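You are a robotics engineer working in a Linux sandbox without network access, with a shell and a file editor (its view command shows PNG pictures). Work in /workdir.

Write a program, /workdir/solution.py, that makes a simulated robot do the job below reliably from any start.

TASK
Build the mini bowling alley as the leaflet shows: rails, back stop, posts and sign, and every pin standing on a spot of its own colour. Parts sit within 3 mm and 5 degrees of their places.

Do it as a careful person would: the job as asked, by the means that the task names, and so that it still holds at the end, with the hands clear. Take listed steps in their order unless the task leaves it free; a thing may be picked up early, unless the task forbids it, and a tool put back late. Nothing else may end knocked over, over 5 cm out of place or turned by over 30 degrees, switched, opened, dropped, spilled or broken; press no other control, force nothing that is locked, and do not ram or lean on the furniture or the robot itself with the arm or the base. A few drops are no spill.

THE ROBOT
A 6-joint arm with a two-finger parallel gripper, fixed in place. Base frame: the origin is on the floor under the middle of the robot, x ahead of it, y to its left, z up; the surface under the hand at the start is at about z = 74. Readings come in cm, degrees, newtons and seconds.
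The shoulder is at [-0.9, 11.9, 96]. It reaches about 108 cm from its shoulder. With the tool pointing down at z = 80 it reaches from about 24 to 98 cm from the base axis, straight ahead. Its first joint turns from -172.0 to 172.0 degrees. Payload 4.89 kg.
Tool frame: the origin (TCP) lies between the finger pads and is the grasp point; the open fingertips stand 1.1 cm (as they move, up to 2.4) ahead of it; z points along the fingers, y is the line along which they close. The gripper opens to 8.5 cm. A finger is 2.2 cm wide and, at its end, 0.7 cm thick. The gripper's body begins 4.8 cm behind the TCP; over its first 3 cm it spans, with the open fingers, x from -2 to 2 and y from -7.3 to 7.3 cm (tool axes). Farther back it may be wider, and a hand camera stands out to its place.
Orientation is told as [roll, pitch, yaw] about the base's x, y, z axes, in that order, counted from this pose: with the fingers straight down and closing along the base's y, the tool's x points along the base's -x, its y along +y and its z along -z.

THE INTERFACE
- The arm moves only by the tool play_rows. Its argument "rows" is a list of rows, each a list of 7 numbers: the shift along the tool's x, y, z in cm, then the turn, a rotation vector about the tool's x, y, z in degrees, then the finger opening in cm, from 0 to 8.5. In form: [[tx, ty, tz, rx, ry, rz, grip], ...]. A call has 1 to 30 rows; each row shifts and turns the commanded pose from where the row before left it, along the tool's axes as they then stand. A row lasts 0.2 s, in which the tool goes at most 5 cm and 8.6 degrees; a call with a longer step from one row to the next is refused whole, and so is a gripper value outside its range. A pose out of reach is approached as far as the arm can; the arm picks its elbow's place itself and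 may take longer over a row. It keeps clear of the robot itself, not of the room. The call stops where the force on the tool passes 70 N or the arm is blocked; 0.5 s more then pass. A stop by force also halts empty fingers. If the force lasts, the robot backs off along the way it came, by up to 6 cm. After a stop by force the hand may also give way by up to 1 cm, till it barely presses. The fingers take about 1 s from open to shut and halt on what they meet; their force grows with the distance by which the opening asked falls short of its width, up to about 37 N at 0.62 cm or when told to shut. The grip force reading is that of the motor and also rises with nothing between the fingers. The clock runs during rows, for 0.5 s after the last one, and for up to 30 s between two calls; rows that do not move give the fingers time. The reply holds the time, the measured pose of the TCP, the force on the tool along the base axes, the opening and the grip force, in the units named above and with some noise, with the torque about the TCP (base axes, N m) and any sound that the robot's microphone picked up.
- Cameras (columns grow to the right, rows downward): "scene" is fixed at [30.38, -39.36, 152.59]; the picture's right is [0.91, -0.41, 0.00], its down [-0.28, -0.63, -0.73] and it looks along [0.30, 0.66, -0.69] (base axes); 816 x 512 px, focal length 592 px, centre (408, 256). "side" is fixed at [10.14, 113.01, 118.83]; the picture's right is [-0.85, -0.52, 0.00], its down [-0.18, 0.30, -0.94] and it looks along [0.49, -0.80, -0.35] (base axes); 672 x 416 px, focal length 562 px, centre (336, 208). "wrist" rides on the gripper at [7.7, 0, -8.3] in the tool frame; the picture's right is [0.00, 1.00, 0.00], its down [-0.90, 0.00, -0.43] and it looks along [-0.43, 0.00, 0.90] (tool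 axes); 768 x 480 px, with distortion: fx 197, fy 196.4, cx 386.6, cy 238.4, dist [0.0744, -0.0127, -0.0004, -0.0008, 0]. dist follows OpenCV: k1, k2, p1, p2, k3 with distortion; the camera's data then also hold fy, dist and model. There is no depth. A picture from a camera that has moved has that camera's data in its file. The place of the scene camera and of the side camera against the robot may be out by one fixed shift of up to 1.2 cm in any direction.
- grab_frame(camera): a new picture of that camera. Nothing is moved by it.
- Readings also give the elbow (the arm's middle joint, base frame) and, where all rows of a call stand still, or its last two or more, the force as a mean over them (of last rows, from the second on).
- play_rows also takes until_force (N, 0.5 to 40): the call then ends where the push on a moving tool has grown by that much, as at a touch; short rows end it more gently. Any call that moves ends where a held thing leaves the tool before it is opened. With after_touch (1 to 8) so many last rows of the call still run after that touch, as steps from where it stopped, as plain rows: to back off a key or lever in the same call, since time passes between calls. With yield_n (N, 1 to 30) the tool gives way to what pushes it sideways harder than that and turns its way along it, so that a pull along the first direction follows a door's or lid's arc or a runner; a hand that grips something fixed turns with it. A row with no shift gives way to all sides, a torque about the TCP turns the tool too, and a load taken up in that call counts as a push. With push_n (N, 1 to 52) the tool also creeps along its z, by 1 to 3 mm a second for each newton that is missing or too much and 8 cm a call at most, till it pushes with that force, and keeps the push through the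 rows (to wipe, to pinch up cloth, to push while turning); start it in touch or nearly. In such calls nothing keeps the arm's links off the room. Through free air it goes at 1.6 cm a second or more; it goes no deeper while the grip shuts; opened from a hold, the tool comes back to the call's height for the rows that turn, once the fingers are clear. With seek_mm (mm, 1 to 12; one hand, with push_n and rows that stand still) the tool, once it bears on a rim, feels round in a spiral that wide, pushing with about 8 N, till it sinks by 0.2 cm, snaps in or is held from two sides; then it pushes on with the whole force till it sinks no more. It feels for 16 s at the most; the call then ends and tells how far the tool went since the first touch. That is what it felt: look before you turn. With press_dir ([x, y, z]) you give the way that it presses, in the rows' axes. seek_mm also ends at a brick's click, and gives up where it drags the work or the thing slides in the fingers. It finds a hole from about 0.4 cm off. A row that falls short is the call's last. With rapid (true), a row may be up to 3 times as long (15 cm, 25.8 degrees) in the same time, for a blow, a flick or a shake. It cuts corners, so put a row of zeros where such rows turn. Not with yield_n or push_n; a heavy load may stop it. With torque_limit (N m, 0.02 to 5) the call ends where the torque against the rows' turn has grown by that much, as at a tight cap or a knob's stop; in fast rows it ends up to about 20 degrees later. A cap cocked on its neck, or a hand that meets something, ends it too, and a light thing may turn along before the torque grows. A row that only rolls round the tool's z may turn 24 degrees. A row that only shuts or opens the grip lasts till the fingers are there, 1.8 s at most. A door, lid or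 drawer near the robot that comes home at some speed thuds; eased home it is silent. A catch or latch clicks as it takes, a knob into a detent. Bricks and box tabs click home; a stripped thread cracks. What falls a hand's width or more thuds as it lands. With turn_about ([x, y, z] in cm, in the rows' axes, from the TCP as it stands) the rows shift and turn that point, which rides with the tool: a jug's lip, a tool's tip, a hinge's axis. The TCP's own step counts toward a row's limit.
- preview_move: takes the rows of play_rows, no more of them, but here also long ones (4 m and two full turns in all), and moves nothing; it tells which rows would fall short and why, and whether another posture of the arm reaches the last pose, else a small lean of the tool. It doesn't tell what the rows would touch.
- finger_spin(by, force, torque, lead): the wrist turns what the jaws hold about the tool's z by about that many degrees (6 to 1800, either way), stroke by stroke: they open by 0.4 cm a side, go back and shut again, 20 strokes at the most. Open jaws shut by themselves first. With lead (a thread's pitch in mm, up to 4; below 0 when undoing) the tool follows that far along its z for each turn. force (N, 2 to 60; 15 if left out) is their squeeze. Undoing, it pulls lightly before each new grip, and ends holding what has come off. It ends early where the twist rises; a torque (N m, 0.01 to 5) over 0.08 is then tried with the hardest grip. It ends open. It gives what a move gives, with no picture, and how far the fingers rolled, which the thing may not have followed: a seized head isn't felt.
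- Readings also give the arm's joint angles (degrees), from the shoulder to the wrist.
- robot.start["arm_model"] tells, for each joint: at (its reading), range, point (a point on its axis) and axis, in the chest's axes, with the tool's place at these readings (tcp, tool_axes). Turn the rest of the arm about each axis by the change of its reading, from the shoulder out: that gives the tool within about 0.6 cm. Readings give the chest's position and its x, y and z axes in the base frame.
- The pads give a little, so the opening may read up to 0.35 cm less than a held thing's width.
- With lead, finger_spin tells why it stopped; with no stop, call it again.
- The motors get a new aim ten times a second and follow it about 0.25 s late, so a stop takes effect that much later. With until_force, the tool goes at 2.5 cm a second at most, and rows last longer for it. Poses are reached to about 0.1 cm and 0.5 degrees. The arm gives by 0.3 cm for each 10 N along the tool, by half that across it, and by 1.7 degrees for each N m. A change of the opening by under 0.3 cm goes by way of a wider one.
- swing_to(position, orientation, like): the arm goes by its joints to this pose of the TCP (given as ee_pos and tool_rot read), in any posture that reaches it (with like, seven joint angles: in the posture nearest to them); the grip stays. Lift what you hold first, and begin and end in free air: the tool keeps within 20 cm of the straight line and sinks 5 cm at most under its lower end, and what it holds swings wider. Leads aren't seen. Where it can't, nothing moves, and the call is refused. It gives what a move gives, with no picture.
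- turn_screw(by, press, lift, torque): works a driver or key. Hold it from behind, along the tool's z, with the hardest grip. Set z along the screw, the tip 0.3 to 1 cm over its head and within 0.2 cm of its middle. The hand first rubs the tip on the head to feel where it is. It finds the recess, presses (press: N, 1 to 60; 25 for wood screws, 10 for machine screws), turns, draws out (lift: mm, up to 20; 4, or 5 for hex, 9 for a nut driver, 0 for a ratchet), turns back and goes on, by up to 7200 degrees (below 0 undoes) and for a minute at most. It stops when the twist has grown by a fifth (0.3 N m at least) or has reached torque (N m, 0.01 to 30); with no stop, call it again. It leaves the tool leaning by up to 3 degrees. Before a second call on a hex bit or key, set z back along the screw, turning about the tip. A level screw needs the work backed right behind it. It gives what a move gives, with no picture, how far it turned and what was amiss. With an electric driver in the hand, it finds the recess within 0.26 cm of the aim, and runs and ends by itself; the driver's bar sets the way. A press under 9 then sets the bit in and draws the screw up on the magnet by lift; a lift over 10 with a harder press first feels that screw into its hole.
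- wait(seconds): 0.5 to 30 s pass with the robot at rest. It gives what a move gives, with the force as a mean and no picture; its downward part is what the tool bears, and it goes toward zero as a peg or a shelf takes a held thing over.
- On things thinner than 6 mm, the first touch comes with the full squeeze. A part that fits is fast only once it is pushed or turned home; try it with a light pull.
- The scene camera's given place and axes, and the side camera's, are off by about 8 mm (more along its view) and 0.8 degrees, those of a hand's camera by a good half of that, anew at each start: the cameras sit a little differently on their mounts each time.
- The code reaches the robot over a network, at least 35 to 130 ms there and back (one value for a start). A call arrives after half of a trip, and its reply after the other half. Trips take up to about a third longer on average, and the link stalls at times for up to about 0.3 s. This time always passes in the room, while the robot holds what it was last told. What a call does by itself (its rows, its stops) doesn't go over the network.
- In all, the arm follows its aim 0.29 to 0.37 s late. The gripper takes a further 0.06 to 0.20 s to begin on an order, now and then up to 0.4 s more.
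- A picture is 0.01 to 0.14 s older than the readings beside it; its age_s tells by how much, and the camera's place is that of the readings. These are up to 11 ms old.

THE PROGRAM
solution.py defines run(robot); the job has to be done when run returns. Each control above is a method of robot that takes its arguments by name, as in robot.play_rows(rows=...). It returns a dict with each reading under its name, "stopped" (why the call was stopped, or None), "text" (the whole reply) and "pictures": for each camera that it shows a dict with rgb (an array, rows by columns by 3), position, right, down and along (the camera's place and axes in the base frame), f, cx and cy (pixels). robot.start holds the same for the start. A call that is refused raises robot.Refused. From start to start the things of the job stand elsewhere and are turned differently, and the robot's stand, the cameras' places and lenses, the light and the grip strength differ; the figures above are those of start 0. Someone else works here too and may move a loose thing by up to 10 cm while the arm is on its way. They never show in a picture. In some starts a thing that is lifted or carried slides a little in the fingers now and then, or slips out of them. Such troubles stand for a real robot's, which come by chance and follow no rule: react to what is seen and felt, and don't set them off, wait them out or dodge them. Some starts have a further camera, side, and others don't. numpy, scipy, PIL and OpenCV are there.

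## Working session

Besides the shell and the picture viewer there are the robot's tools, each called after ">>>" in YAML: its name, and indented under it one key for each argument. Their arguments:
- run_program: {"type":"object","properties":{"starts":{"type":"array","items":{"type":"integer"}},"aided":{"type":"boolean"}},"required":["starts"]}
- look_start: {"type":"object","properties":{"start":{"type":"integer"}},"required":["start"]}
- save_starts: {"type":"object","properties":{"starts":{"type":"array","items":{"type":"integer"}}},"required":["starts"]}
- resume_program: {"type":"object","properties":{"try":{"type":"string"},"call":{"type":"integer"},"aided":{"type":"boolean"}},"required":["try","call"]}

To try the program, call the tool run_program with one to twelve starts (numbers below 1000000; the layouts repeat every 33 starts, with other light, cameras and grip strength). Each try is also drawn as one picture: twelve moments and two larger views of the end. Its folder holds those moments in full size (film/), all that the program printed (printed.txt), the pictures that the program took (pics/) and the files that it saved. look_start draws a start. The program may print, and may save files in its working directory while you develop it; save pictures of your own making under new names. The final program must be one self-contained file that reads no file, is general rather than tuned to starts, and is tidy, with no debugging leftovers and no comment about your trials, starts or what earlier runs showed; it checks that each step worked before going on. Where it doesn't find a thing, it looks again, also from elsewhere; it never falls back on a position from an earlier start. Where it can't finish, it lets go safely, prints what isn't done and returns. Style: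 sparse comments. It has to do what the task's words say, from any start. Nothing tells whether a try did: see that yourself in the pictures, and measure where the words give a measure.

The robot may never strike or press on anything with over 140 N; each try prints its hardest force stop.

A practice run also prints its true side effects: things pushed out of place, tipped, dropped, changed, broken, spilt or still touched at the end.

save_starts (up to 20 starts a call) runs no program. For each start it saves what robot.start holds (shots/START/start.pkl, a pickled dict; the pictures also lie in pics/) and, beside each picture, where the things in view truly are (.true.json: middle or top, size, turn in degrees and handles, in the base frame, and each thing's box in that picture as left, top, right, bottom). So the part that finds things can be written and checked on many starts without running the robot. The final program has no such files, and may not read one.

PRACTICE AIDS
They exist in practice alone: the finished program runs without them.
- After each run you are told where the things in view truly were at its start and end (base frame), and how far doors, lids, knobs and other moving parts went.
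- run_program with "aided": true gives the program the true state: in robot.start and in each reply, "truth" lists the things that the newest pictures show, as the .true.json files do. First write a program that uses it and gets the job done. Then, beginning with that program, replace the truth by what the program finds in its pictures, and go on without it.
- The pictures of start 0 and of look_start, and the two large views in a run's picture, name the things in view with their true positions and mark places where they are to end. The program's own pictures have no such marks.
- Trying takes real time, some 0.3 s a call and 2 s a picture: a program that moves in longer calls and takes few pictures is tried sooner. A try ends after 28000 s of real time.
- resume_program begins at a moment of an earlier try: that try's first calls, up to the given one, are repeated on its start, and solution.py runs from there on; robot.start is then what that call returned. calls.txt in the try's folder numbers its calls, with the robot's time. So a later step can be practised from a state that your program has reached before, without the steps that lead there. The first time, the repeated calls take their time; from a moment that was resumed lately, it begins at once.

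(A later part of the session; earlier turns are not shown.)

```bash
cd /workdir && cat p/50_find.py p/60_room.py
```

```text
# ---------------------------------------------------------------- finding things

STAND_HEIGHT = 5.5


class Thing:
    def __init__(self, kind, pose):
        self.kind, self.pose, self.place = kind, pose, None
        self.moves, self.rechecked = 0, False

    @property
    def balls(self):
        balls = self.kind.balls()
        return np.c_[self.pose.at(balls[:, :3]), balls[:, 3]]

    @property
    def middle(self):
        return self.balls[:, :3].mean(0)

    @property
    def upright(self):
        return self.pose.z[2] > 0.9

    @property
    def floor(self):
        return self.pose.p[2] if self.upright else self.pose.at([2 * Z, self.kind.holds[0] * Z])[:, 2].min() - self.kind.radius

    def touches(self, other):
        if norm(self.pose.p - other.pose.p) > 30:
            return False
        balls = self.balls
        return min((solid.distance(balls[:, :3]) - balls[:, 3]).min() for solid in other.kind.solids(other.pose)) < 0.3

    def overlaps(self, other):
        return min(solid.distance(self.balls[:, :3]).min() for solid in other.kind.solids(other.pose)) < 0.2


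def nearest_views(views, point, count=6):
    near = [view for view in views if view.sees(point) and norm(view.pose.p - point) < 50]
    return sorted(near, key=lambda view: norm(view.pose.p - point))[:count]


def fit_at_rest(views, thing, leeway=0.05):
    """A rod refitted as it stands or lies on its floor, and what share of its outline the views confirm."""
    views = nearest_views(views, thing.middle)
    if not views:
        return thing.pose, 0.0
    if thing.upright:
        pose, support = thing.kind.fit_top(views, thing.pose)
        if not support:
            pose, support = thing.kind.fit(views, thing.pose, (2, 2, leeway, 5 * leeway, 5 * leeway))
            return max((pose, support), thing.kind.fit_top(views, pose), key=lambda fit: fit[1])
        return pose, support
    return thing.kind.fit(views, Pose(thing.pose.p, axes(thing.pose.z, Z)), (leeway, 2, 2, 20, 10 * leeway))


def has_gone(views, thing, least=0.45):
    views = nearest_views(views, thing.middle)
    if thing.upright and thing.kind.fit_top(views, thing.pose)[1]:
        return False
    covers = [thing.kind.cover(view, thing.pose) for view in views]
    covers = [cover for cover in covers if cover is not None]
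    return bool(covers) and np.percentile(covers, 70) < least


def off_the_spots(view, lane, colour):
    weight = view.clear * open_to(view.chroma, colour)
    for spot in lane.at(SPOTS[np.array(SPOT_COLOURS) == colour]):
        rim = spot + (SPOT_RADIUS + 0.1) * heading(np.arange(0, 360, 20))
        if view.pose.local(rim)[:, 2].min() > 2:
            cv2.fillConvexPoly(weight, np.round(view.pixel(rim)).astype(np.int32), 0)
    return weight


def search_rods(views, lane, frame, size, kind, count, others):
    """Up to `count` rods of a kind, standing or lying in a patch of the table, apart from these other things."""
    floors = [TABLE, MAT, lane.p[2]]
    volume = Volume(views, lambda view: paint(view.chroma, kind.colour), frame, size,
                    lambda view: off_the_spots(view, lane, kind.colour))
    guesses = kind.search(volume, False, floors, 0.4) + kind.search(volume, True, floors, 0.45)
    rivals = []
    for _, guess in sorted(guesses, key=lambda guess: -guess[0]):
        rough = Thing(kind, guess)
        if sum(support > 0.6 for support, _ in rivals) >= 4 * count \
                or any(rough.overlaps(thing) for support, thing in rivals if support > 0.6):
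            continue
        poses = [guess] if rough.upright else [guess, guess @ Pose(kind.length * Z, turn(180 * X))]
        for pose, floor in itertools.product(poses, floors):
            thing = Thing(kind, pose.moved((floor - rough.floor) * Z))
            if len(nearest_views(views, thing.middle)) > 1 and abs(floor - rough.floor) < 1.5:
                thing.pose, support = fit_at_rest(views, thing)
                rivals.append((support, thing))
    found = []
    for support, thing in sorted(rivals, key=lambda rival: -rival[0]):
        if len(found) < count and support > 0.36 and not has_gone(views, thing) \
                and not any(thing.overlaps(other) for other in found + others):
            loose, better = fit_at_rest(views, thing, leeway=0.5)
            found.append(Thing(kind, loose if better > support + 0.08 else thing.pose))
    return found


def update_pins(views, lane, frame, size, things):
    """The things, with their pins refitted, dropped where they have gone, and added to from a patch of the table."""
    sure, doubtful = [], []
    for thing in things:
        if thing.kind in PINS.values() and len(nearest_views(views, thing.middle)) > 1:
            pose, support = fit_at_rest(views, thing)
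            if support < 0.4:
                doubtful += [] if has_gone(views, thing) else [thing]
                continue
            thing.pose = pose
        sure.append(thing)
    for colour, kind in PINS.items():
        lacking = SPOT_COLOURS.count(colour) - sum(thing.kind is kind for thing in sure)
        if lacking:
            found = search_rods(views, lane, frame, size, kind, lacking, sure)
            found += [thing for thing in doubtful if thing.kind is kind and not any(map(thing.overlaps, found))]
            sure += found[:lacking]
    return sure


def find_posts(views, wood, lane, count, others, fixtures):
    """Up to `count` posts, standing or else lying, apart from these other things."""
    found = []
    for lying, floors, least, proof in ((False, [MAT, lane.p[2]], 0.55, 0.3), (True, [TABLE, MAT, MAT + 0.8], 0.35, 0.6)):
        guesses = POST.search(wood, lying, floors, least, most=50) if len(found) < count else []
        fits = [fit_at_rest(views, Thing(POST, pose), 0.6 if lying else 0.05) for _, pose in guesses]
        for pose, support in sorted(fits, key=lambda fit: -fit[1]):
            post = Thing(POST, pose)
            if len(found) < count and support > proof and not any(map(post.overlaps, found + others)) \
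                    and all(solid.distance(post.middle) > 0 for solid in fixtures):
                found.append(post)
    return found


def find_racks(wood, known):
    """The low wooden racks on the mat, as solids, apart from these known ones."""
    cells = grid(*map(np.arange, wood.shape), [0])[:, :, 0] * wood.CELL
    found = wood.level(MAT + 1.6) > 0.38
    points = wood.frame.at(cells[found] + (MAT + 0.9) * Z)
    found[found] = np.min([solid.distance(points) for solid in known], 0) > 0.7
    boxes = [(cells[box][0, 0], cells[box][-1, -1]) for box in find_objects(label(found)[0])]
    return [Solid(wood.frame, low + MAT * Z, high + (MAT + 2.4) * Z, 0.2) for low, high in boxes if 0.5 < norm(high - low) < 14]


def find_panels(speckle, kind, count, others):
    found = []
    for _, pose in itertools.islice(kind.search(speckle, 0.45), 8):
        thing = Thing(kind, pose)
        gaps = [solid.distance(thing.balls[:, :3]) for other in found + others for solid in other.kind.solids(other.pose)]
        if len(found) < count and (not gaps or np.mean(np.min(gaps, 0) < 1.5) < 0.4):
            found.append(thing)
    return found


def find_sign(views, frame, size):
    volume = Volume(views, lambda view: paint(view.chroma, 'teal'), frame, size)
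    face = grid(np.linspace(-5.5, 5.5, 6), [0], [0.5, 1.2, 4.0, 4.7]).reshape(-1, 3)
    weights, angles = np.r_[np.full(24, 1 / 24), np.full(24, -0.3 / 24)], np.arange(0, 180, 4)
    flat, around = Pose((0, 2.75, 0.8), turn(90 * X)), SIGN.MIDDLE + (face - SIGN.MIDDLE) * [1.3, 1, 2.4]
    for _, pose in itertools.islice(volume.search(flat.at(np.r_[face, around]), weights, angles, [TABLE, MAT, frame.p[2]], 0.3), 1):
        pose = SIGN.locate_lying(nearest_views(views, pose.p), pose @ flat)
        if pose:
            return [Thing(SIGN, pose)]
    for _, pose in volume.search(np.r_[face, face[::2] + 2 * Y, face[1::2] - 2 * Y], weights, angles, [TABLE, MAT], 0.1):
        return [Thing(SIGN, pose)]
    return []


def surface_points(views):
    """Points in space from the features that neighbouring views share."""
    sift, features, points = cv2.SIFT_create(500), [], []
    for view in views:
        grey = cv2.cvtColor(view.rgb, cv2.COLOR_RGB2GRAY).astype(np.uint8)
        keys, looks = sift.detectAndCompute(grey, (view.clear * 255).astype(np.uint8))
        if len(keys) > 5:
            features.append((view.pose.p, view.ray([key.pt for key in keys]), looks))
    for (a, rays_a, looks_a), (b, rays_b, looks_b) in itertools.combinations(features, 2):
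        for best, second in cv2.BFMatcher().knnMatch(looks_a, looks_b, k=2) if norm(a - b) < 24 else []:
            rays = np.array([rays_a[best.queryIdx], rays_b[best.trainIdx]])
            if best.distance < 0.8 * second.distance and angle_between(*rays) > 8:
                point, miss = meet(np.array([a, b]), rays)
                if miss[0] < 0.08 and (point - a) @ rays[0] > 5:
                    points.append(point)
    return np.reshape(points, (-1, 3))


def find_leaflet(views):
    """The leaflet's frame (x along its foot, y into it, z up its face) and its half width, or None."""
    points = surface_points(views)
    points = points[(points[:, 2] > TABLE + 8) & (points[:, 2] < TABLE + 30)]
    if len(points) < 30:
        return None
    trios = points[np.random.default_rng(0).integers(len(points), size=(400, 3))]
    normals = unit(np.cross(trios[:, 1] - trios[:, 0], trios[:, 2] - trios[:, 0]))
    near = np.abs(((points - trios[:, :1]) * normals[:, None]).sum(-1)) < 0.4
    face = points[near[np.argmax(near.sum(1) * (np.abs(normals[:, 2]) < 0.8) * (norm(normals) > 0.5))]]
    if len(face) < 30:
        return None
    normal = np.linalg.svd(face - face.mean(0), full_matrices=False)[2][2]
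    normal *= np.sign(normal @ (face.mean(0) - views[0].pose.p))
    along = unit(np.cross(normal, Z))
    frame = Pose(face.mean(0), axes(np.cross(along, normal), along))
    low, high = np.percentile(frame.local(face)[:, 0], [1, 99])
    return frame @ Pose([(low + high) / 2, 0, (TABLE - frame.p[2]) / frame.z[2]]), (high - low) / 2 + 1.3


def find_stand_end(views, level, start):
    """Where the wooden stand ends beyond one end of the leaflet; a wide guess where it does not show."""
    along = start + np.sign(start) * np.arange(0, 12, 0.1)
    points = level.at(grid(along, [5, 7, 9], [STAND_HEIGHT])[:, :, 0])
    for view in nearest_views(views, points[50, 1]):
        if level.local(view.pose.p)[0] / start > 1 and view.sees(points).all():
            wood = np.median(np.maximum(strength(view.sample(view.chroma, points), 'wood'), 0), 1)
            inner, outer = wood[5:20].mean(), np.median(wood[-25:])
            if inner > outer + 0.12:
                return along[np.argmax(np.cumsum(wood - (inner + outer) / 2))]
    return along[85]


# ---------------------------------------------------------------- getting about

class Room:
    """Knows what stands on the table, and takes the hand about without touching it."""

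    def __init__(self, robot):
        self.arm = Arm(robot)
        self.kin = self.arm.kin
        self.lane, self.things, self.fixtures, self.racks = None, [], [], []
        self.held = self.grip = self.gauge = self.origin = self.first_sight = None

    def fence_off(self, views, leaflet, half):
        """Keeps the hand off the leaflet, its stand, and the wall and the sill behind them."""
        level = Pose(leaflet.p, axes(Z, leaflet.x))
        low, high = (find_stand_end(views, level, side * half) for side in (-1, 1))
        self.fixtures = [Solid(leaflet, (-half, 0, 6), (half, 25, 40)), Solid(level, (low, 3, 0), (high, 30, STAND_HEIGHT)),
                         Solid(level, (-200, 24, 0), (200, 99, 99)), Solid(level, (-200, 21, 28), (200, 99, 99))]

    @property
    def furniture(self):
        return self.fixtures + [Solid(self.lane, *box) for box in LANE_BOXES if self.lane]

    def clearance(self, p, R, opening, floor, target=None):
        """The least gap, at each of these poses of the tool, between the hand with its load and all else.

        The fingers may touch the target, and they alone may come down to a floor below the mat.
        """
        balls = hand_balls(opening)
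        if self.held:
            load = self.held.kind.balls()
            balls = np.r_[balls, np.c_[self.grip.local(load[:, :3]), load[:, 3]]]
        points = np.concatenate([p[..., None, :] + balls[:, :3] @ np.swapaxes(R, -1, -2), self.kin.solve(p, R)[3]], -2)
        gaps = points[..., 2] - max(floor, MAT)
        gaps[..., :FINGER_BALLS] = points[..., :FINGER_BALLS, 2] - floor
        solids = [(solid, 0) for solid in self.furniture + self.racks]
        for thing in self.things:
            if thing is not self.held:
                solids += [(solid, FINGER_BALLS * (thing is target)) for solid in thing.kind.solids(thing.pose)]
        for solid, first in solids:
            if solid.distance(p).min() < 32:
                gaps[..., first:] = np.minimum(gaps[..., first:], solid.distance(points[..., first:, :]))
        return (gaps - np.r_[balls[:, 3], 6, 6, 6]).min(-1)

    def rate(self, tools, backs, opening, floor=MAT, target=None):
        """How much room the hand has on its straight way in to each pose, from `back` beside it; -inf out of reach."""
        p, R = np.array([tool.p for tool in tools]), np.array([tool.R for tool in tools])
        p = p[:, None] + np.reshape(backs, (-1, 1, 3)) * np.array([0, 0.12, 0.3, 0.6, 1])[:, None]
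        R = np.broadcast_to(R[:, None], p.shape + (3,))
        rooms = np.full(len(p), -np.inf)
        within = self.kin.spare(p, R).min(1) > 0.3
        if within.any():
            rooms[within] = self.clearance(p[within], R[within], opening, floor, target).min(1)
        return rooms

    def ways(self, start, goal):
        yield [goal]
        for pull, rise in itertools.product((0, 8, 18), (0, 5, 11, 20)):
            height = max(start.p[2], goal.p[2]) + rise
            yield [end.moved((height - end.p[2]) * Z - pull * self.outward(end.p)) for end in (start, goal)] + [goal]

    def outward(self, point):
        return unit((point - self.kin.base) * [1, 1, 0])

    def travel(self, goal):
        start, options = self.arm.aim, []
        opening = self.arm.opening if self.held else max(self.arm.opening, self.arm.grip)
        for way in self.ways(start, goal):
            legs = [self.kin.between(a, b, int(norm(b.p - a.p) / 1.5 + self.kin.between(a, b, 1)[2] / 5) + 1)
                    for a, b in zip([start] + way, way)]
            p, R = np.concatenate([[start.p]] + [leg[0] for leg in legs]), np.concatenate([[start.R]] + [leg[1] for leg in legs])
            if self.kin.spare(p, R)[1:].min() < -0.5:
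                continue
            gaps = self.clearance(p, R, opening, TABLE + 5)
            wanted = np.minimum(gaps[0] + 0.08 * norm(p - start.p), gaps[-1] + 0.08 * norm(p - goal.p))
            options.append(((gaps - np.minimum(wanted, 1.8)).min(), way))
            if options[-1][0] > -0.15:
                break
        shortfall, way = max(options, key=lambda option: option[0], default=(-np.inf, None))
        if shortfall < -1.2:
            raise Trouble('no free way for the hand')
        self.go(*way, step=3.0 if self.held else 4.5)

    def go(self, *goals, step=2.0):
        if not self.arm.move(*goals, step=step):
            raise Trouble(f'a move was stopped: {self.arm.stopped}')

    def station(self, eye, points, facings=np.arange(0, 360, 30), leans=(0, 20, 40), pulls=np.arange(0, 33, 3)):
        """A pose of the tool that puts the camera at or near `eye` with these points in the open, or None."""
        mount, out = self.arm.mount, self.outward(eye)
        turns = [turn(lean * np.cross(out, Z)) @ axes(-Z, -heading(facing)) for lean in leans for facing in facings]
        wide, tall = (1.0, 0.4) if np.ndim(points) == 1 else (1.55, 0.55)
        for pull in pulls:
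            tools = [Pose(eye - pull * out - R @ mount.p, R) for R in turns]
            sights = np.array([(tool @ mount).local(np.atleast_2d(points)) for tool in tools])
            across, down = sights[..., :2].T / np.maximum(sights[..., 2].T, 1e-3)
            fine = ((np.abs(across) < wide) & (np.abs(down + 0.4) < tall)).all(0)
            fine &= self.rate(tools, 0 * Z, self.arm.grip, TABLE + 5) > 1.5
            if fine.any():
                return min(itertools.compress(tools, fine),
                           key=lambda tool: self.kin.between(self.arm.aim, tool, 1)[2] + 4 * angle_between(tool.z, -Z))

    def pictures(self, sights, **options):
        """Views from as many of these (eye, point) pairs as can be reached."""
        views = []
        for eye, point in sights:
            tool = self.station(eye, point, **options)
            if tool:
                self.travel(tool)
                views.append(self.arm.picture())
        return views

    def look_round(self, point, count=4, height=24):
        first = bearing(self.arm.aim.p - point)
        return self.pictures([(point + 10 * heading(first + 360 * i / count) + height * Z, point) for i in range(count)])

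    def follow_lane(self, views):
        """Takes up any shift of the board, which lies loose, with all that is built on it."""
        lane, hub = track_lane(views, self.lane), self.lane.at(SPOTS.mean(0))
        for view in sorted(views, key=lambda view: norm(view.pose.p - hub))[:2]:
            if not lane:
                score, guess = search_lane(view, hub, 22, 0.3)
                lane = score > 0.3 and track_lane(views, guess)
        if lane and (norm(lane.at(SPOTS) - self.lane.at(SPOTS)).max() > 0.08 or angle_between(lane.x, self.lane.x) > 0.3):
            for thing in self.things:
                if thing.place:
                    thing.pose = lane @ self.lane.inverse() @ thing.pose
            self.lane = lane
        return bool(lane)
```

```bash
cd /workdir && cat p/70_job.py
```

```text
# ---------------------------------------------------------------- the job

class Place:
    def __init__(self, name, kind, at, yaw=0):
        self.name, self.kind, self.pose = name, kind, Pose(at, turn(yaw * Z))


Pick = namedtuple('Pick', 'room tool back opening grip hold')
SIDES = ((-1, 'left'), (1, 'right'))
RAIL_PLACES = [Place(f'{name} rail', RAIL, (side * GROOVE_X, GROOVE_MIDDLE, -GROOVE_DEPTH), 90) for side, name in SIDES]
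BACK_PLACE = Place('back stop', BACK_STOP, (0, SLOT_Y, 0))
POST_PLACES = [Place(f'{name} post', POST, (side * HOLE_X, HOLE_Y, 0)) for side, name in SIDES]
SIGN_PLACE = Place('sign', SIGN, (0, HOLE_Y, POST.length - SLEEVE_DEPTH))
PIN_PLACES = [Place(f'{colour} pin on spot {i + 1}', PINS[colour], SPOTS[i]) for i, colour in enumerate(SPOT_COLOURS)]
STAGES = [RAIL_PLACES, [BACK_PLACE], POST_PLACES, [SIGN_PLACE], PIN_PLACES[:7], PIN_PLACES[7:]]
PARKING = np.array([(0, 11, 0), (-4.5, 16, 0), (4.5, 16, 0), (-4.5, 7, 0), (4.5, 7, 0)])
TABLE_PATCH = (84, 132)


class Job(Room):
    def build(self):
        self.find_lane()
        for stage in STAGES:
            self.work_on(stage)
        for _ in range(3):
            self.inspect()
            if not any(map(self.empty, STAGES)):
                break
            for stage in STAGES:
                self.work_on(stage)

    def empty(self, places):
        return [place for place in places if not any(thing.place is place for thing in self.things)]

    def loose(self, kind):
        return [thing for thing in self.things if thing.kind is kind and not thing.place]

    def work_on(self, stage):
        kind = stage[0].kind
        if self.empty({BACK_STOP: RAIL_PLACES, SIGN: POST_PLACES}.get(kind, [])):
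            return
        step = self.set_post if kind is POST else self.set_pin if isinstance(kind, Rod) else self.set_panel
        setbacks = 0
        if stage is STAGES[4] and self.empty(stage):
            self.look_at_lane()
        for _ in range(6 * len(stage)):
            if not self.empty(stage) or setbacks > 3 + len(stage) // 2:
                break
            try:
                step(self.empty(stage))
            except Trouble as trouble:
                print(f'{kind.name if len(stage) < 3 else "pin"}: {trouble}')
                setbacks += 1
                self.let_go()
                self.look_again(kind, setbacks)

    # ---- looking

    def find_lane(self):
        """Finds the lane, fits the camera's place on the hand to it, and surveys the table."""
        middle = np.r_[self.kin.base[:2] + [25, 0], TABLE + LANE_RISE]
        views = [View(picture) for picture in self.arm.robot.start['pictures'].values()]
        score, lane = max((search_lane(view, middle, 90, 0.6) for view in views), key=lambda found: found[0])
        for direction in (0, 35, 70, -35, -70):
            if score > 0.42:
                break
            point = np.r_[self.kin.base[:2], middle[2]] + 58 * heading(direction)
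            for view in self.pictures([(point + 38 * Z, point)]):
                score, lane = search_lane(view, point, 60, 0.5)
        if score <= 0.42:
            raise Trouble('the lane is not in sight')
        views, lanes = [], []
        for facing, back, height, lean in ((0, 0, 24, 0), (-85, 7, 21, 22), (-85, -5, 21, -18), (0, 7, 21, 22),
                                           (85, -5, 21, -18), (85, 7, 21, 22)):
            hub = lane.at(SPOTS.mean(0))
            ahead = heading(bearing(self.outward(hub)) + facing)
            R = turn(lean * np.cross(ahead, Z)) @ axes(-Z, -ahead)
            tool = Pose(hub + height * Z - back * ahead - R @ self.arm.mount.p, R)
            if self.kin.spare(tool.p, R) > 0:
                self.travel(tool)
                view = self.arm.picture()
                score, found = search_lane(view, hub, 16, 0.25)
                if score > 0.42:
                    lane = found
                    views.append(view)
                    lanes.append(lane)
        self.calibrate(views, lanes)
        self.go(self.arm.aim.moved((TABLE + 22 - self.arm.aim.p[2]) * Z))
        survey = self.sweep(0)
        self.calibrate(views + survey, [self.lane] * len(views + survey))
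        leaflet = find_leaflet(survey)
        if leaflet:
            self.fence_off(survey, *leaflet)
        self.take_stock(survey)
        if len(self.things) < sum(map(len, STAGES)):
            self.take_stock(self.sweep(1))

    def calibrate(self, views, lanes):
        fitted = views and calibrate(views, lanes, self.arm.mount)
        if not fitted:
            raise Trouble('the spots could not be measured')
        self.arm.mount, self.lane = fitted

    def sweep(self, variant):
        """Pictures of all the table round the lane; each variant takes them from other places."""
        columns = np.array([-8, 4, 16]) - 7 * (variant % 3)
        rows = np.arange(-48, 53, 14) + 7 * (variant % 2)
        rows = rows if self.lane.local(self.arm.aim.p)[1] < 0 else rows[::-1]
        points = self.lane.at([(x, y, 0) for i, y in enumerate(rows) for x in columns[::1 if i % 2 else -1]])
        facings = bearing(self.lane.y) + np.array([0, 180])
        return self.pictures([(point + 28 * Z, point) for point in points], facings=facings, leans=(0,)) \
            if variant == 0 else self.pictures([(point + 30 * Z, point) for point in points])

    def take_stock(self, views):
        """Finds anew all that is not yet in its place."""
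        self.things = update_pins(views, self.lane, self.lane, TABLE_PATCH,
                                  [thing for thing in self.things if thing.place or thing.kind in PINS.values()])
        if self.empty(RAIL_PLACES + [BACK_PLACE]):
            speckle = Volume(views, View.speckle, self.lane, TABLE_PATCH)
            self.things += find_panels(speckle, RAIL, len(self.empty(RAIL_PLACES)), self.things)
            self.things += find_panels(speckle, BACK_STOP, len(self.empty([BACK_PLACE])), self.things)
            del speckle
        if self.empty([SIGN_PLACE]):
            self.things += find_sign(views, self.lane, TABLE_PATCH)
        wood = Volume(views, lambda view: paint(view.chroma, 'wood'), self.lane, TABLE_PATCH)
        self.things += find_posts(views, wood, self.lane, len(self.empty(POST_PLACES)), self.things, self.furniture)
        if not self.empty(RAIL_PLACES):
            self.racks = find_racks(wood, self.furniture + [solid for thing in self.things for solid in thing.kind.solids(thing.pose)])

    def look_again(self, kind, setbacks):
        if kind in PINS.values():
            self.look_at_pins(np.r_[self.arm.aim.p[:2], TABLE + 4])
            if self.racks and sum(thing.kind in PINS.values() for thing in self.things) == len(SPOTS):
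                return
        views = self.sweep(setbacks)
        self.follow_lane(views)
        self.take_stock(views)

    def look_at_lane(self):
        hub = self.lane.at(SPOTS.mean(0))
        for eye in ((0, 6, 24), (0, 14, 26), (-6, 8, 30)):
            if self.follow_lane(self.pictures([(hub + self.lane.R @ eye, hub)])):
                return

    def look_at_pins(self, point):
        views = self.look_round(point)
        if views:
            self.follow_lane(views)
            self.things = update_pins(views, self.lane, Pose(point), (50, 50), self.things)
            self.judge_pins()

    def judge_pins(self):
        for pin in self.things:
            if pin.kind in PINS.values():
                foot = self.lane.local(pin.pose.p)
                homes = [place for place in PIN_PLACES if place.kind is pin.kind and norm((foot - place.pose.p)[:2]) < 0.2]
                pin.place = homes[0] if homes and angle_between(pin.pose.z, Z) < 4 else None

    def look_at_panel(self, panel):
        """Measures a panel from places straight over its top edge. Returns whether it showed there."""
        kind, views, taken = panel.kind, [], 0
        if not panel.upright:
            pose = kind.locate_lying(self.look_round(panel.middle, 3, 20), panel.pose)
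            panel.pose = pose or panel.pose
            return bool(pose)
        for i, height in enumerate(np.repeat(np.arange(11 + kind.half / 2.4, 32, 3), 2)):
            below = panel.pose.at(kind.top(kind.grip_at / 3) + (4.5 if i % 2 else -4.5) * X)
            facings = bearing(panel.pose.y) + np.add.outer([0, 180], [0, 15, -15]).ravel()
            ends = panel.pose.at(kind.top(kind.ends + [-1, 1]))
            for view in self.pictures([(below + height * Z, ends)], facings=facings, leans=(0, 15), pulls=(0,)):
                self.follow_lane([view])
                taken, pose = taken + 1, kind.line_up(view, panel.pose, (1.0, 0.5))
                if pose:
                    panel.pose = pose
                    views += [view] if abs(pose.local(view.pose.p)[1]) < 0.9 else []
            pose = len(views) > 1 and kind.locate(views, panel.pose)
            if pose:
                panel.pose = pose
                return True
            if taken - len(views) > 2:
                break
        return False

    def look_at_post(self, post):
        views = self.look_round(post.middle, 3)
        post.pose, support = fit_at_rest(views, post, 0.05 if post.upright else 0.6)
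        post.rechecked = True
        if support < 0.25 or has_gone(views, post):
            raise Trouble('it does not show where it was')
        if not post.upright:
            ends = []
            for post.pose in (post.pose, post.pose @ Pose(POST.length * Z, turn(180 * X))):
                ends.append((max(pick.room for pick in self.rod_picks(post) if pick.grip.z[2] < -0.4), post.pose))
            post.pose = max(ends, key=lambda end: end[0])[1]

    def look_at_load(self):
        """Measures how the held thing sits in the fingers, and returns its pose."""
        view = self.arm.picture()
        self.follow_lane([view])
        pose = self.held.kind.locate_held(view, self.load, self.grip.at(PAD), self.first_sight)
        if pose:
            self.grip = pose.inverse() @ self.arm.pose
        return self.load

    @property
    def load(self):
        return self.arm.pose @ self.grip.inverse()

    def inspect(self):
        """Takes as not done whatever has left its place. The back stop tells of the rails, and the sign of the posts."""
        for panel in [thing for thing in self.things if thing.place in (BACK_PLACE, SIGN_PLACE)]:
            pose = panel.pose
            if not self.look_at_panel(panel):
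                panel.pose = pose
            elif not self.seated(panel, panel.place):
                panel.place = None
        self.look_at_pins(self.lane.at(SPOTS.mean(0) + 3 * Y + 4 * Z))

    # ---- taking and letting go

    def take(self, thing, tool, back, gauge, lift):
        """Goes in from `back` beside the tool's pose, grips the thing where it is `gauge` thick, and lifts it."""
        self.travel(tool.moved(back))
        opening, self.gauge = self.arm.grip, gauge
        reached = self.arm.move(tool, step=0.5, force=6)
        if reached:
            met = thing.pose.inverse() @ self.arm.pose
            self.arm.hand(0)
        if not reached or not self.gripping:
            self.arm.hand(opening)
            self.go(tool.moved(back))
            raise Trouble('it was not between the fingers' if reached else 'the hand met something on its way in')
        meant = thing.pose.inverse() @ tool
        self.held, self.origin, thing.place = thing, self.arm.aim, None
        self.grip = Pose(met.p - meant.y * meant.local(met.p)[1], meant.R @ turn(rotvec_of(meant.R.T @ met.R) * Y))
        self.first_sight = self.arm.picture(), self.load
        if lift:
            self.go(self.arm.aim.moved(lift * Z), step=1.2)

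    @property
    def gripping(self):
        return abs(self.arm.opening - self.gauge) < 0.36

    def lower(self, goal, force, gentle=1.0):
        """Lowers the load till it bears, slowly over the last stretch. Returns how far above the goal it stopped."""
        if self.arm.aim.p[2] < goal.p[2] + gentle or self.arm.move(goal.moved(gentle * Z), step=0.5, force=force):
            self.arm.move(goal.moved(-0.5 * Z), step=0.2, force=force)
        if not self.gripping:
            raise Trouble('it slipped out')
        return self.arm.pose.p[2] - goal.p[2]

    def release(self, back):
        thing, self.held = self.held, None
        thing.pose = self.load
        self.arm.hand(self.gauge + 1.7)
        self.go(self.arm.aim.moved(back), step=1.5)

    def let_go(self):
        """Puts back what the hand still holds, and draws the hand clear."""
        self.arm.play(np.zeros((2, 6)))
        if self.held and self.gripping:
            try:
                self.go(self.arm.aim.moved(4 * Z))
                self.travel(self.origin.moved(6 * Z))
                self.lower(self.origin, 6)
            except Trouble:
                self.arm.move(self.arm.aim.moved(-20 * Z), force=5)
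            self.release(-4 * self.arm.aim.z)
        elif self.held:
            self.things.remove(self.held)
            self.held = None
        self.arm.move(self.arm.aim.moved(max(TABLE + 14 - self.arm.aim.p[2], 0) * Z), force=10)

    def best_setting(self, poses, grip, rise, opening):
        """Of these poses for a thing, the one that leaves the hand most room, as (room, pose)."""
        held, self.held = self.held, None
        others, self.things = self.things, [thing for thing in self.things if thing is not held]
        tools = [pose @ grip for pose in poses]
        rooms = np.minimum(self.rate(tools, rise * Z, opening), self.rate(tools, [-5 * tool.z for tool in tools], opening))
        self.held, self.things = held, others
        turning = [self.kin.between(self.arm.aim, tool, 1)[2] for tool in tools]
        best = np.argmax(np.minimum(rooms, 1.2) - np.array(turning) / 1000)
        return rooms[best], poses[best]

    # ---- rails, back stop and sign

    def plan_panel(self, panel, place):
        """The best way to take a panel to its place, as (merit, grip, width in the fingers, its pose in the lane's frame)."""
        options = []
        for (liking, grip, gauge), yaw in itertools.product(panel.kind.grips(panel.pose), (0,) if panel.kind is RAIL else (0, 180)):
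            target = place.pose @ Pose(R=turn(yaw * Z))
            tool, goal = panel.pose @ grip, self.lane @ target @ grip
            room = self.rate([tool, goal, goal], [6 * Z, 6 * Z, -5 * goal.z], gauge + 1.5, TABLE, panel).min()
            options.append((min(room, 0.8) - self.kin.between(tool, goal, 1)[2] / 2000 + liking, grip, gauge, target))
        return max(options, key=lambda option: option[0])

    def set_panel(self, places):
        """One move toward filling these places: checks a panel that was just set, sets it true, or fetches one."""
        kind = places[0].kind
        pairs = [(panel, place) for place in places for panel in self.loose(kind)]
        near = [pair for pair in pairs if norm(self.offset(*pair).mean(0)) < 2.5]
        if not pairs:
            raise Trouble('not found')
        panel, place = near[0] if near else max(pairs[:len(self.loose(kind))], key=lambda pair: self.plan_panel(*pair)[0])
        if not self.look_at_panel(panel):
            raise Trouble('it does not show where it was')
        if self.seated(panel, place):
            panel.place = place
            return
        off = self.offset(panel, place)
        engaged = np.abs(off[:, :2]).max() < 1.0 and off[:, 2].max() < kind.travel - 0.35
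        merit, grip, gauge, target = self.plan_panel(panel, place)
        if merit < -0.6:
            raise Trouble('no room for the hand')
        self.arm.grip = gauge + 1.5
        if engaged:
            goal = self.lane @ target
            panel.pose = goal @ Pose(goal.local(panel.pose.p) * [1, 0, 1])
        self.take(panel, panel.pose @ grip, 4 * Z, gauge, lift=0 if engaged else 6)
        if not engaged:
            self.travel((self.lane @ target @ self.grip).moved((kind.travel + 3) * Z))
        self.seat(target, engaged)
        self.release(-5 * self.arm.aim.z)

    def seated(self, panel, place):
        off = self.offset(panel, place)
        return (np.abs(off.mean(0)) < panel.kind.slack).all() and (np.abs(off[:, 1:]) < (0.55, 0.45)).all()

    def offset(self, panel, place):
        """How far the ends of a panel's top edge lie from where they belong, in the place's axes."""
        ends = panel.kind.top(panel.kind.ends)
        found = (self.lane @ place.pose).local(panel.pose.at(ends))
        return (found if panel.kind is RAIL else found[np.argsort(found[:, 0])]) - ends

    def seat(self, target, engaged):
        """Lets the held panel down into its place, and leaves it standing true there."""
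        kind = self.held.kind
        load, shift = self.load if engaged else self.look_at_load(), 0.0
        for attempt in range(7):
            height = (self.lane @ target).local(load.p)[2] if engaged else kind.travel + 0.7
            goal = self.lane @ target @ Pose(shift * X) @ self.grip
            self.go(goal.moved(height * Z))
            self.lower(goal, kind.push * (1 + 0.7 * engaged), gentle=kind.travel + 0.4)
            load = self.look_at_load()
            if (self.lane @ target).local(load.at(kind.grip_at * X))[2] > 0.33 and kind is not BACK_STOP:
                self.arm.feel_for_gap(10, 4)
                load = self.look_at_load()
            foot = (self.lane @ target).local(load.at([-kind.half * X, kind.half * X]))
            along, _, height = foot.mean(0)
            if height < 0.25 and (foot[:, 2].max() < 0.45 or attempt > 1):
                self.go(self.lane @ target @ Pose([np.clip(along, -0.1, 0.1) * (kind is RAIL), 0, height]) @ self.grip)
                return
            engaged = kind is BACK_STOP and height < 2.0
            if not engaged:
                self.go(self.arm.aim.moved((kind.travel + 0.7 - foot[:, 2].min()) * Z))
                riding = foot[0, 2] - foot[1, 2]
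                shift = shift + 0.15 * np.sign(riding) if abs(riding) > 0.4 and kind is RAIL else 0.1 * (attempt + 1) * (-1) ** attempt
        raise Trouble('it does not go in')

    # ---- posts and pins

    def rod_picks(self, rod):
        """The best way to take a rod for each place on it and each tilt of the hand from its axis."""
        kind, picks = rod.kind, []
        if rod.upright:
            frames = [rod.pose @ Pose(R=turn(yaw * Z)) for yaw in range(0, 360, 15)]
            holds, tilts = kind.holds[:1], (0, 15, 30, 45)
        else:
            frames = [Pose(rod.pose.p, axes(rod.pose.z, up * Z)) for up in (1, -1)]
            holds, tilts = kind.holds, (45, 55, 65, 90, 115, 130, 138)
        for hold, tilt in itertools.product(holds, dict.fromkeys(side * tilt for tilt in tilts for side in (1, -1))):
            options = [(frame, frame @ kind.grip(hold, tilt)) for frame in frames]
            options = [(frame, tool) for frame, tool in options if tool.z[2] < -0.5]
            lowest = [tool.at([[-1.1, 0, 2.4], [1.1, 0, 2.4]])[:, 2].min() for _, tool in options]
            tools = [tool.moved(max(rod.floor + kind.radius / 5 - low, 0) * Z) for (_, tool), low in zip(options, lowest)]
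            backs = [tool.z * max(TABLE + 12 - tool.p[2], 5) / tool.z[2] for tool in tools]
            turning = np.array([self.kin.between(self.arm.aim, tool, 1)[2] for tool in tools])
            found = []
            for margin in (1.8, 0.6):
                opening = kind.width(hold) + margin
                rooms = self.rate(tools, backs, opening, rod.floor - 1, rod) - 0.3 * (1.8 - margin)
                i = np.argmax(np.minimum(rooms, 1.2) - turning / 1000)
                found.append(Pick(rooms[i], tools[i], backs[i], opening, options[i][0].inverse() @ tools[i], hold))
                if rooms[i] > 0.7:
                    break
            picks.append(max(found, key=lambda pick: pick.room))
            if tilt == 0 and picks[-1].room > 0.9:
                break
        return picks

    def plan_rod(self, rod, picks, poses, least):
        """The best way to bring a rod to one of these poses with that much room, as (merit, rod, pick, pose), or None."""
        poses, plans = self.free(rod, poses), []
        for pick in picks:
            by_head = pick.hold > rod.kind.length / 2
            fitting = [pose for pose in poses if (pose @ pick.grip).z[2] < -0.4 and (by_head or pose.z[2] < 0.5)]
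            if pick.room >= least and fitting:
                self.held = rod
                room, pose = self.best_setting(fitting, pick.grip, 4, rod.kind.width(pick.hold) + 1.7)
                self.held = None
                if room >= max(least, 0.2):
                    merit = min(pick.room, 1.2) + min(room, 1.2) - angle_between(pick.grip.z, -Z) / 60 + by_head
                    plans.append((merit, rod, pick, pose))
        return max(plans, key=lambda plan: plan[0], default=None)

    def free(self, rod, poses):
        others = [thing for thing in self.things if thing is not rod]
        return [pose for pose in poses if not any(Thing(rod.kind, pose).touches(other) for other in others)]

    def standing(self, at):
        return [self.lane @ Pose(at, turn(yaw * Z)) for yaw in range(0, 360, 15)]

    def lying(self, kind):
        """Poses on the lane from which a lying rod can be stood up."""
        poses = []
        for at, yaw in itertools.product(PARKING[:3], (90, 135, 45)):
            foot = at - kind.length / 2 * heading(yaw) + kind.radius * Z
            both = [self.lane @ Pose(foot, axes(heading(yaw), up * Z)) for up in (1, -1)]
            if any(pick.room > 0.4 and pick.hold == kind.holds[0] and pick.grip.z[2] < -0.4
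                   for pick in self.rod_picks(Thing(kind, both[0]))):
                poses += both
        return poses

    def choose_move(self, places):
        """Plans a rod's move to its place, else to where it can be taken better, else that of one in its way."""
        wanted = [rod for kind in dict.fromkeys(place.kind for place in places) for rod in self.loose(kind)]
        if not wanted:
            raise Trouble('not found')
        picks = {}

        def best(rods, poses, least):
            picks.update({rod: self.rod_picks(rod) for rod in rods if rod not in picks})
            plans = [self.plan_rod(rod, picks[rod], poses(rod), least) for rod in rods]
            return max(filter(None, plans), key=lambda plan: plan[0], default=None)

        def park(rods, least):
            rods = [rod for rod in rods if rod.moves < 3]
            for at in PARKING:
                plan = best(rods, lambda rod: self.standing(at), least)
                if plan:
                    return plan
            return best([rod for rod in rods if not rod.upright], lambda rod: self.lying(rod.kind), least)

        blockers = [thing for thing in self.things if isinstance(thing.kind, Rod) and thing not in wanted
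                    and (thing.kind is not POST or not thing.place) and any(norm(thing.middle - rod.middle) < 11 for rod in wanted)]
        for least in (0.4, 0.0, -0.5):
            for kind in dict.fromkeys(place.kind for place in places):
                for place in places:
                    plan = place.kind is kind and best(self.loose(kind), lambda rod: self.standing(place.pose.p), least)
                    if plan:
                        return plan[1:], place
                plan = park(self.loose(kind), least)
                if plan:
                    return plan[1:], None
            plan = park([thing for thing in blockers if not thing.place or least < 0.4], least)
            if plan:
                return plan[1:], None
        raise Trouble('no room for the hand')

    def take_rod(self, rod, pick, lift):
        """Checks from close by that the rod and its neighbours are as expected, and takes it."""
        tool, back, self.arm.grip = pick.tool, pick.back, pick.opening
        self.travel(tool.moved(back))
        view = self.arm.picture()
        pose, support = fit_at_rest([view], rod)
        near = [thing for thing in self.things if thing.kind in PINS.values() and norm(thing.middle - rod.middle) < 16]
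        doubt = support < rod.kind.proof or norm(pose.p - rod.pose.p) > 0.9
        if doubt and has_gone([view], rod) or not rod.rechecked and (doubt or any(has_gone([view], thing, 0.25) for thing in near)):
            rod.rechecked = True
            raise Trouble('things are not as last seen')
        pose = rod.pose if doubt else pose
        tool = tool.moved(pose.at(pick.hold * Z) - rod.pose.at(pick.hold * Z))
        rod.pose = Pose(pose.p, axes(pose.z, np.cross(pose.z, tool.y)))
        rod.moves += 1
        tool = Pose(rod.pose.at(rod.pose.local(tool.p) * [1, 0, 1]), turn(swing(tool.y, -rod.pose.y)) @ tool.R)
        self.take(rod, tool, back, rod.kind.width(pick.hold), lift)

    def put_rod(self, pose):
        """Stands or lays the held rod on the lane."""
        rod, grip = self.held, self.grip
        if not rod.upright:
            self.travel((pose @ grip).moved(10 * Z))
            self.look_at_load()
            if angle_between(grip.z, self.grip.z) > 5:
                pose = self.other_setting(pose)
        target = self.lane.inverse() @ pose
        goal = pose @ self.grip
        self.travel(goal.moved(3 * Z))
        for attempt in range(5):
            short = self.lower(goal, 4, gentle=2.3)
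            if not self.arm.stopped:
                self.lower(goal.moved(-1.5 * Z), 4)
            if short > 2:
                raise Trouble('something is in its way')
            if norm((self.load.p - pose.p)[:2]) < 0.11 or attempt == 4:
                break
            self.go(goal.moved((short + 0.8) * Z))
        self.release(-5 * self.arm.aim.z)
        rod.pose, rod.rechecked = self.lane @ target, False

    def other_setting(self, pose):
        """A pose at the same place, or else a free one, that suits the way the rod now sits in the fingers."""
        for at in [self.lane.local(pose.p) * [1, 1, 0], *PARKING]:
            poses = self.free(self.held, self.standing(at))
            room, pose = self.best_setting(poses, self.grip, 4, self.gauge + 1.7) if poses else (0, None)
            if room > 0.2:
                return pose
        raise Trouble('it has turned in the fingers')

    def set_pin(self, places):
        (pin, pick, pose), place = self.choose_move(places)
        self.take_rod(pin, pick, lift=5)
        self.put_rod(pose)
        view = self.arm.picture()
        pose, support = fit_at_rest([view], pin, leeway=0.01)
        if support > pin.kind.proof:
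            pin.pose = pose
            self.judge_pins()
        if pin.place is not place or support <= pin.kind.proof:
            self.look_at_pins(pin.middle)

    def set_post(self, places):
        for post in self.loose(POST):
            if not post.rechecked:
                self.look_at_post(post)
        (post, pick, pose), place = self.choose_move(places)
        self.take_rod(post, pick, lift=6)
        if not place:
            return self.put_rod(pose)
        # From the lane's side, the camera sees the post's foot against the mat.
        facing = max((self.lane @ Pose(place.pose.p, turn(yaw * Z)) for yaw in (90, -90)),
                     key=lambda pose: (pose @ self.grip).x @ self.lane.y)
        if self.best_setting([facing], self.grip, HOLE_DEPTH + 5, self.gauge + 1.7)[0] > 0.5:
            pose = facing
        target = self.lane.inverse() @ pose
        for shifts in HOLE_SEARCH:
            self.travel((self.lane @ target @ self.grip).moved((HOLE_DEPTH + 5) * Z))
            self.look_at_load()
            for shift in shifts:
                goal = self.lane @ target @ Pose((*shift, 0)) @ self.grip
                if self.arm.aim.p[2] < goal.p[2] + HOLE_DEPTH + 3:
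                    self.go(goal.moved((HOLE_DEPTH + 0.6) * Z))
                short = self.lower(goal.moved((HOLE_DEPTH - 0.8) * Z), 4, gentle=1.4) - 0.8
                if short < -0.6:
                    self.lower(goal, 10)
                    post.place = place
                    self.release(7 * Z)
                    post.pose = self.lane @ place.pose
                    return
                self.go(self.arm.aim.moved((0.6 - min(short, 0)) * Z))
                if short > 0.35:
                    self.grip = self.grip.moved(short * Z)
                    break
        raise Trouble('it does not go into its hole')


HOLE_SEARCH = [[(0, 0), (0, 0), (0, 0)], [(0, 0), (0.15, 0), (-0.15, 0)],
               [(0, 0), (0.15, 0.1), (-0.15, -0.1), (0.3, 0), (-0.3, 0), (-0.15, 0.1), (0.15, -0.1)],
               [(x, y) for x in (0, 0.2, -0.2, 0.4, -0.4, 0.6, -0.6) for y in (0, 0.17, -0.17)]]


def run(robot):
    job = Job(robot)
    try:
        job.build()
    except (Trouble, robot.Refused) as trouble:
        print(f'Stopped: {trouble}')
    job.let_go()
    undone = [place.name for stage in STAGES for place in job.empty(stage)]
    print('Not done: ' + ', '.join(undone) if undone else 'The bowling alley is built.')
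```

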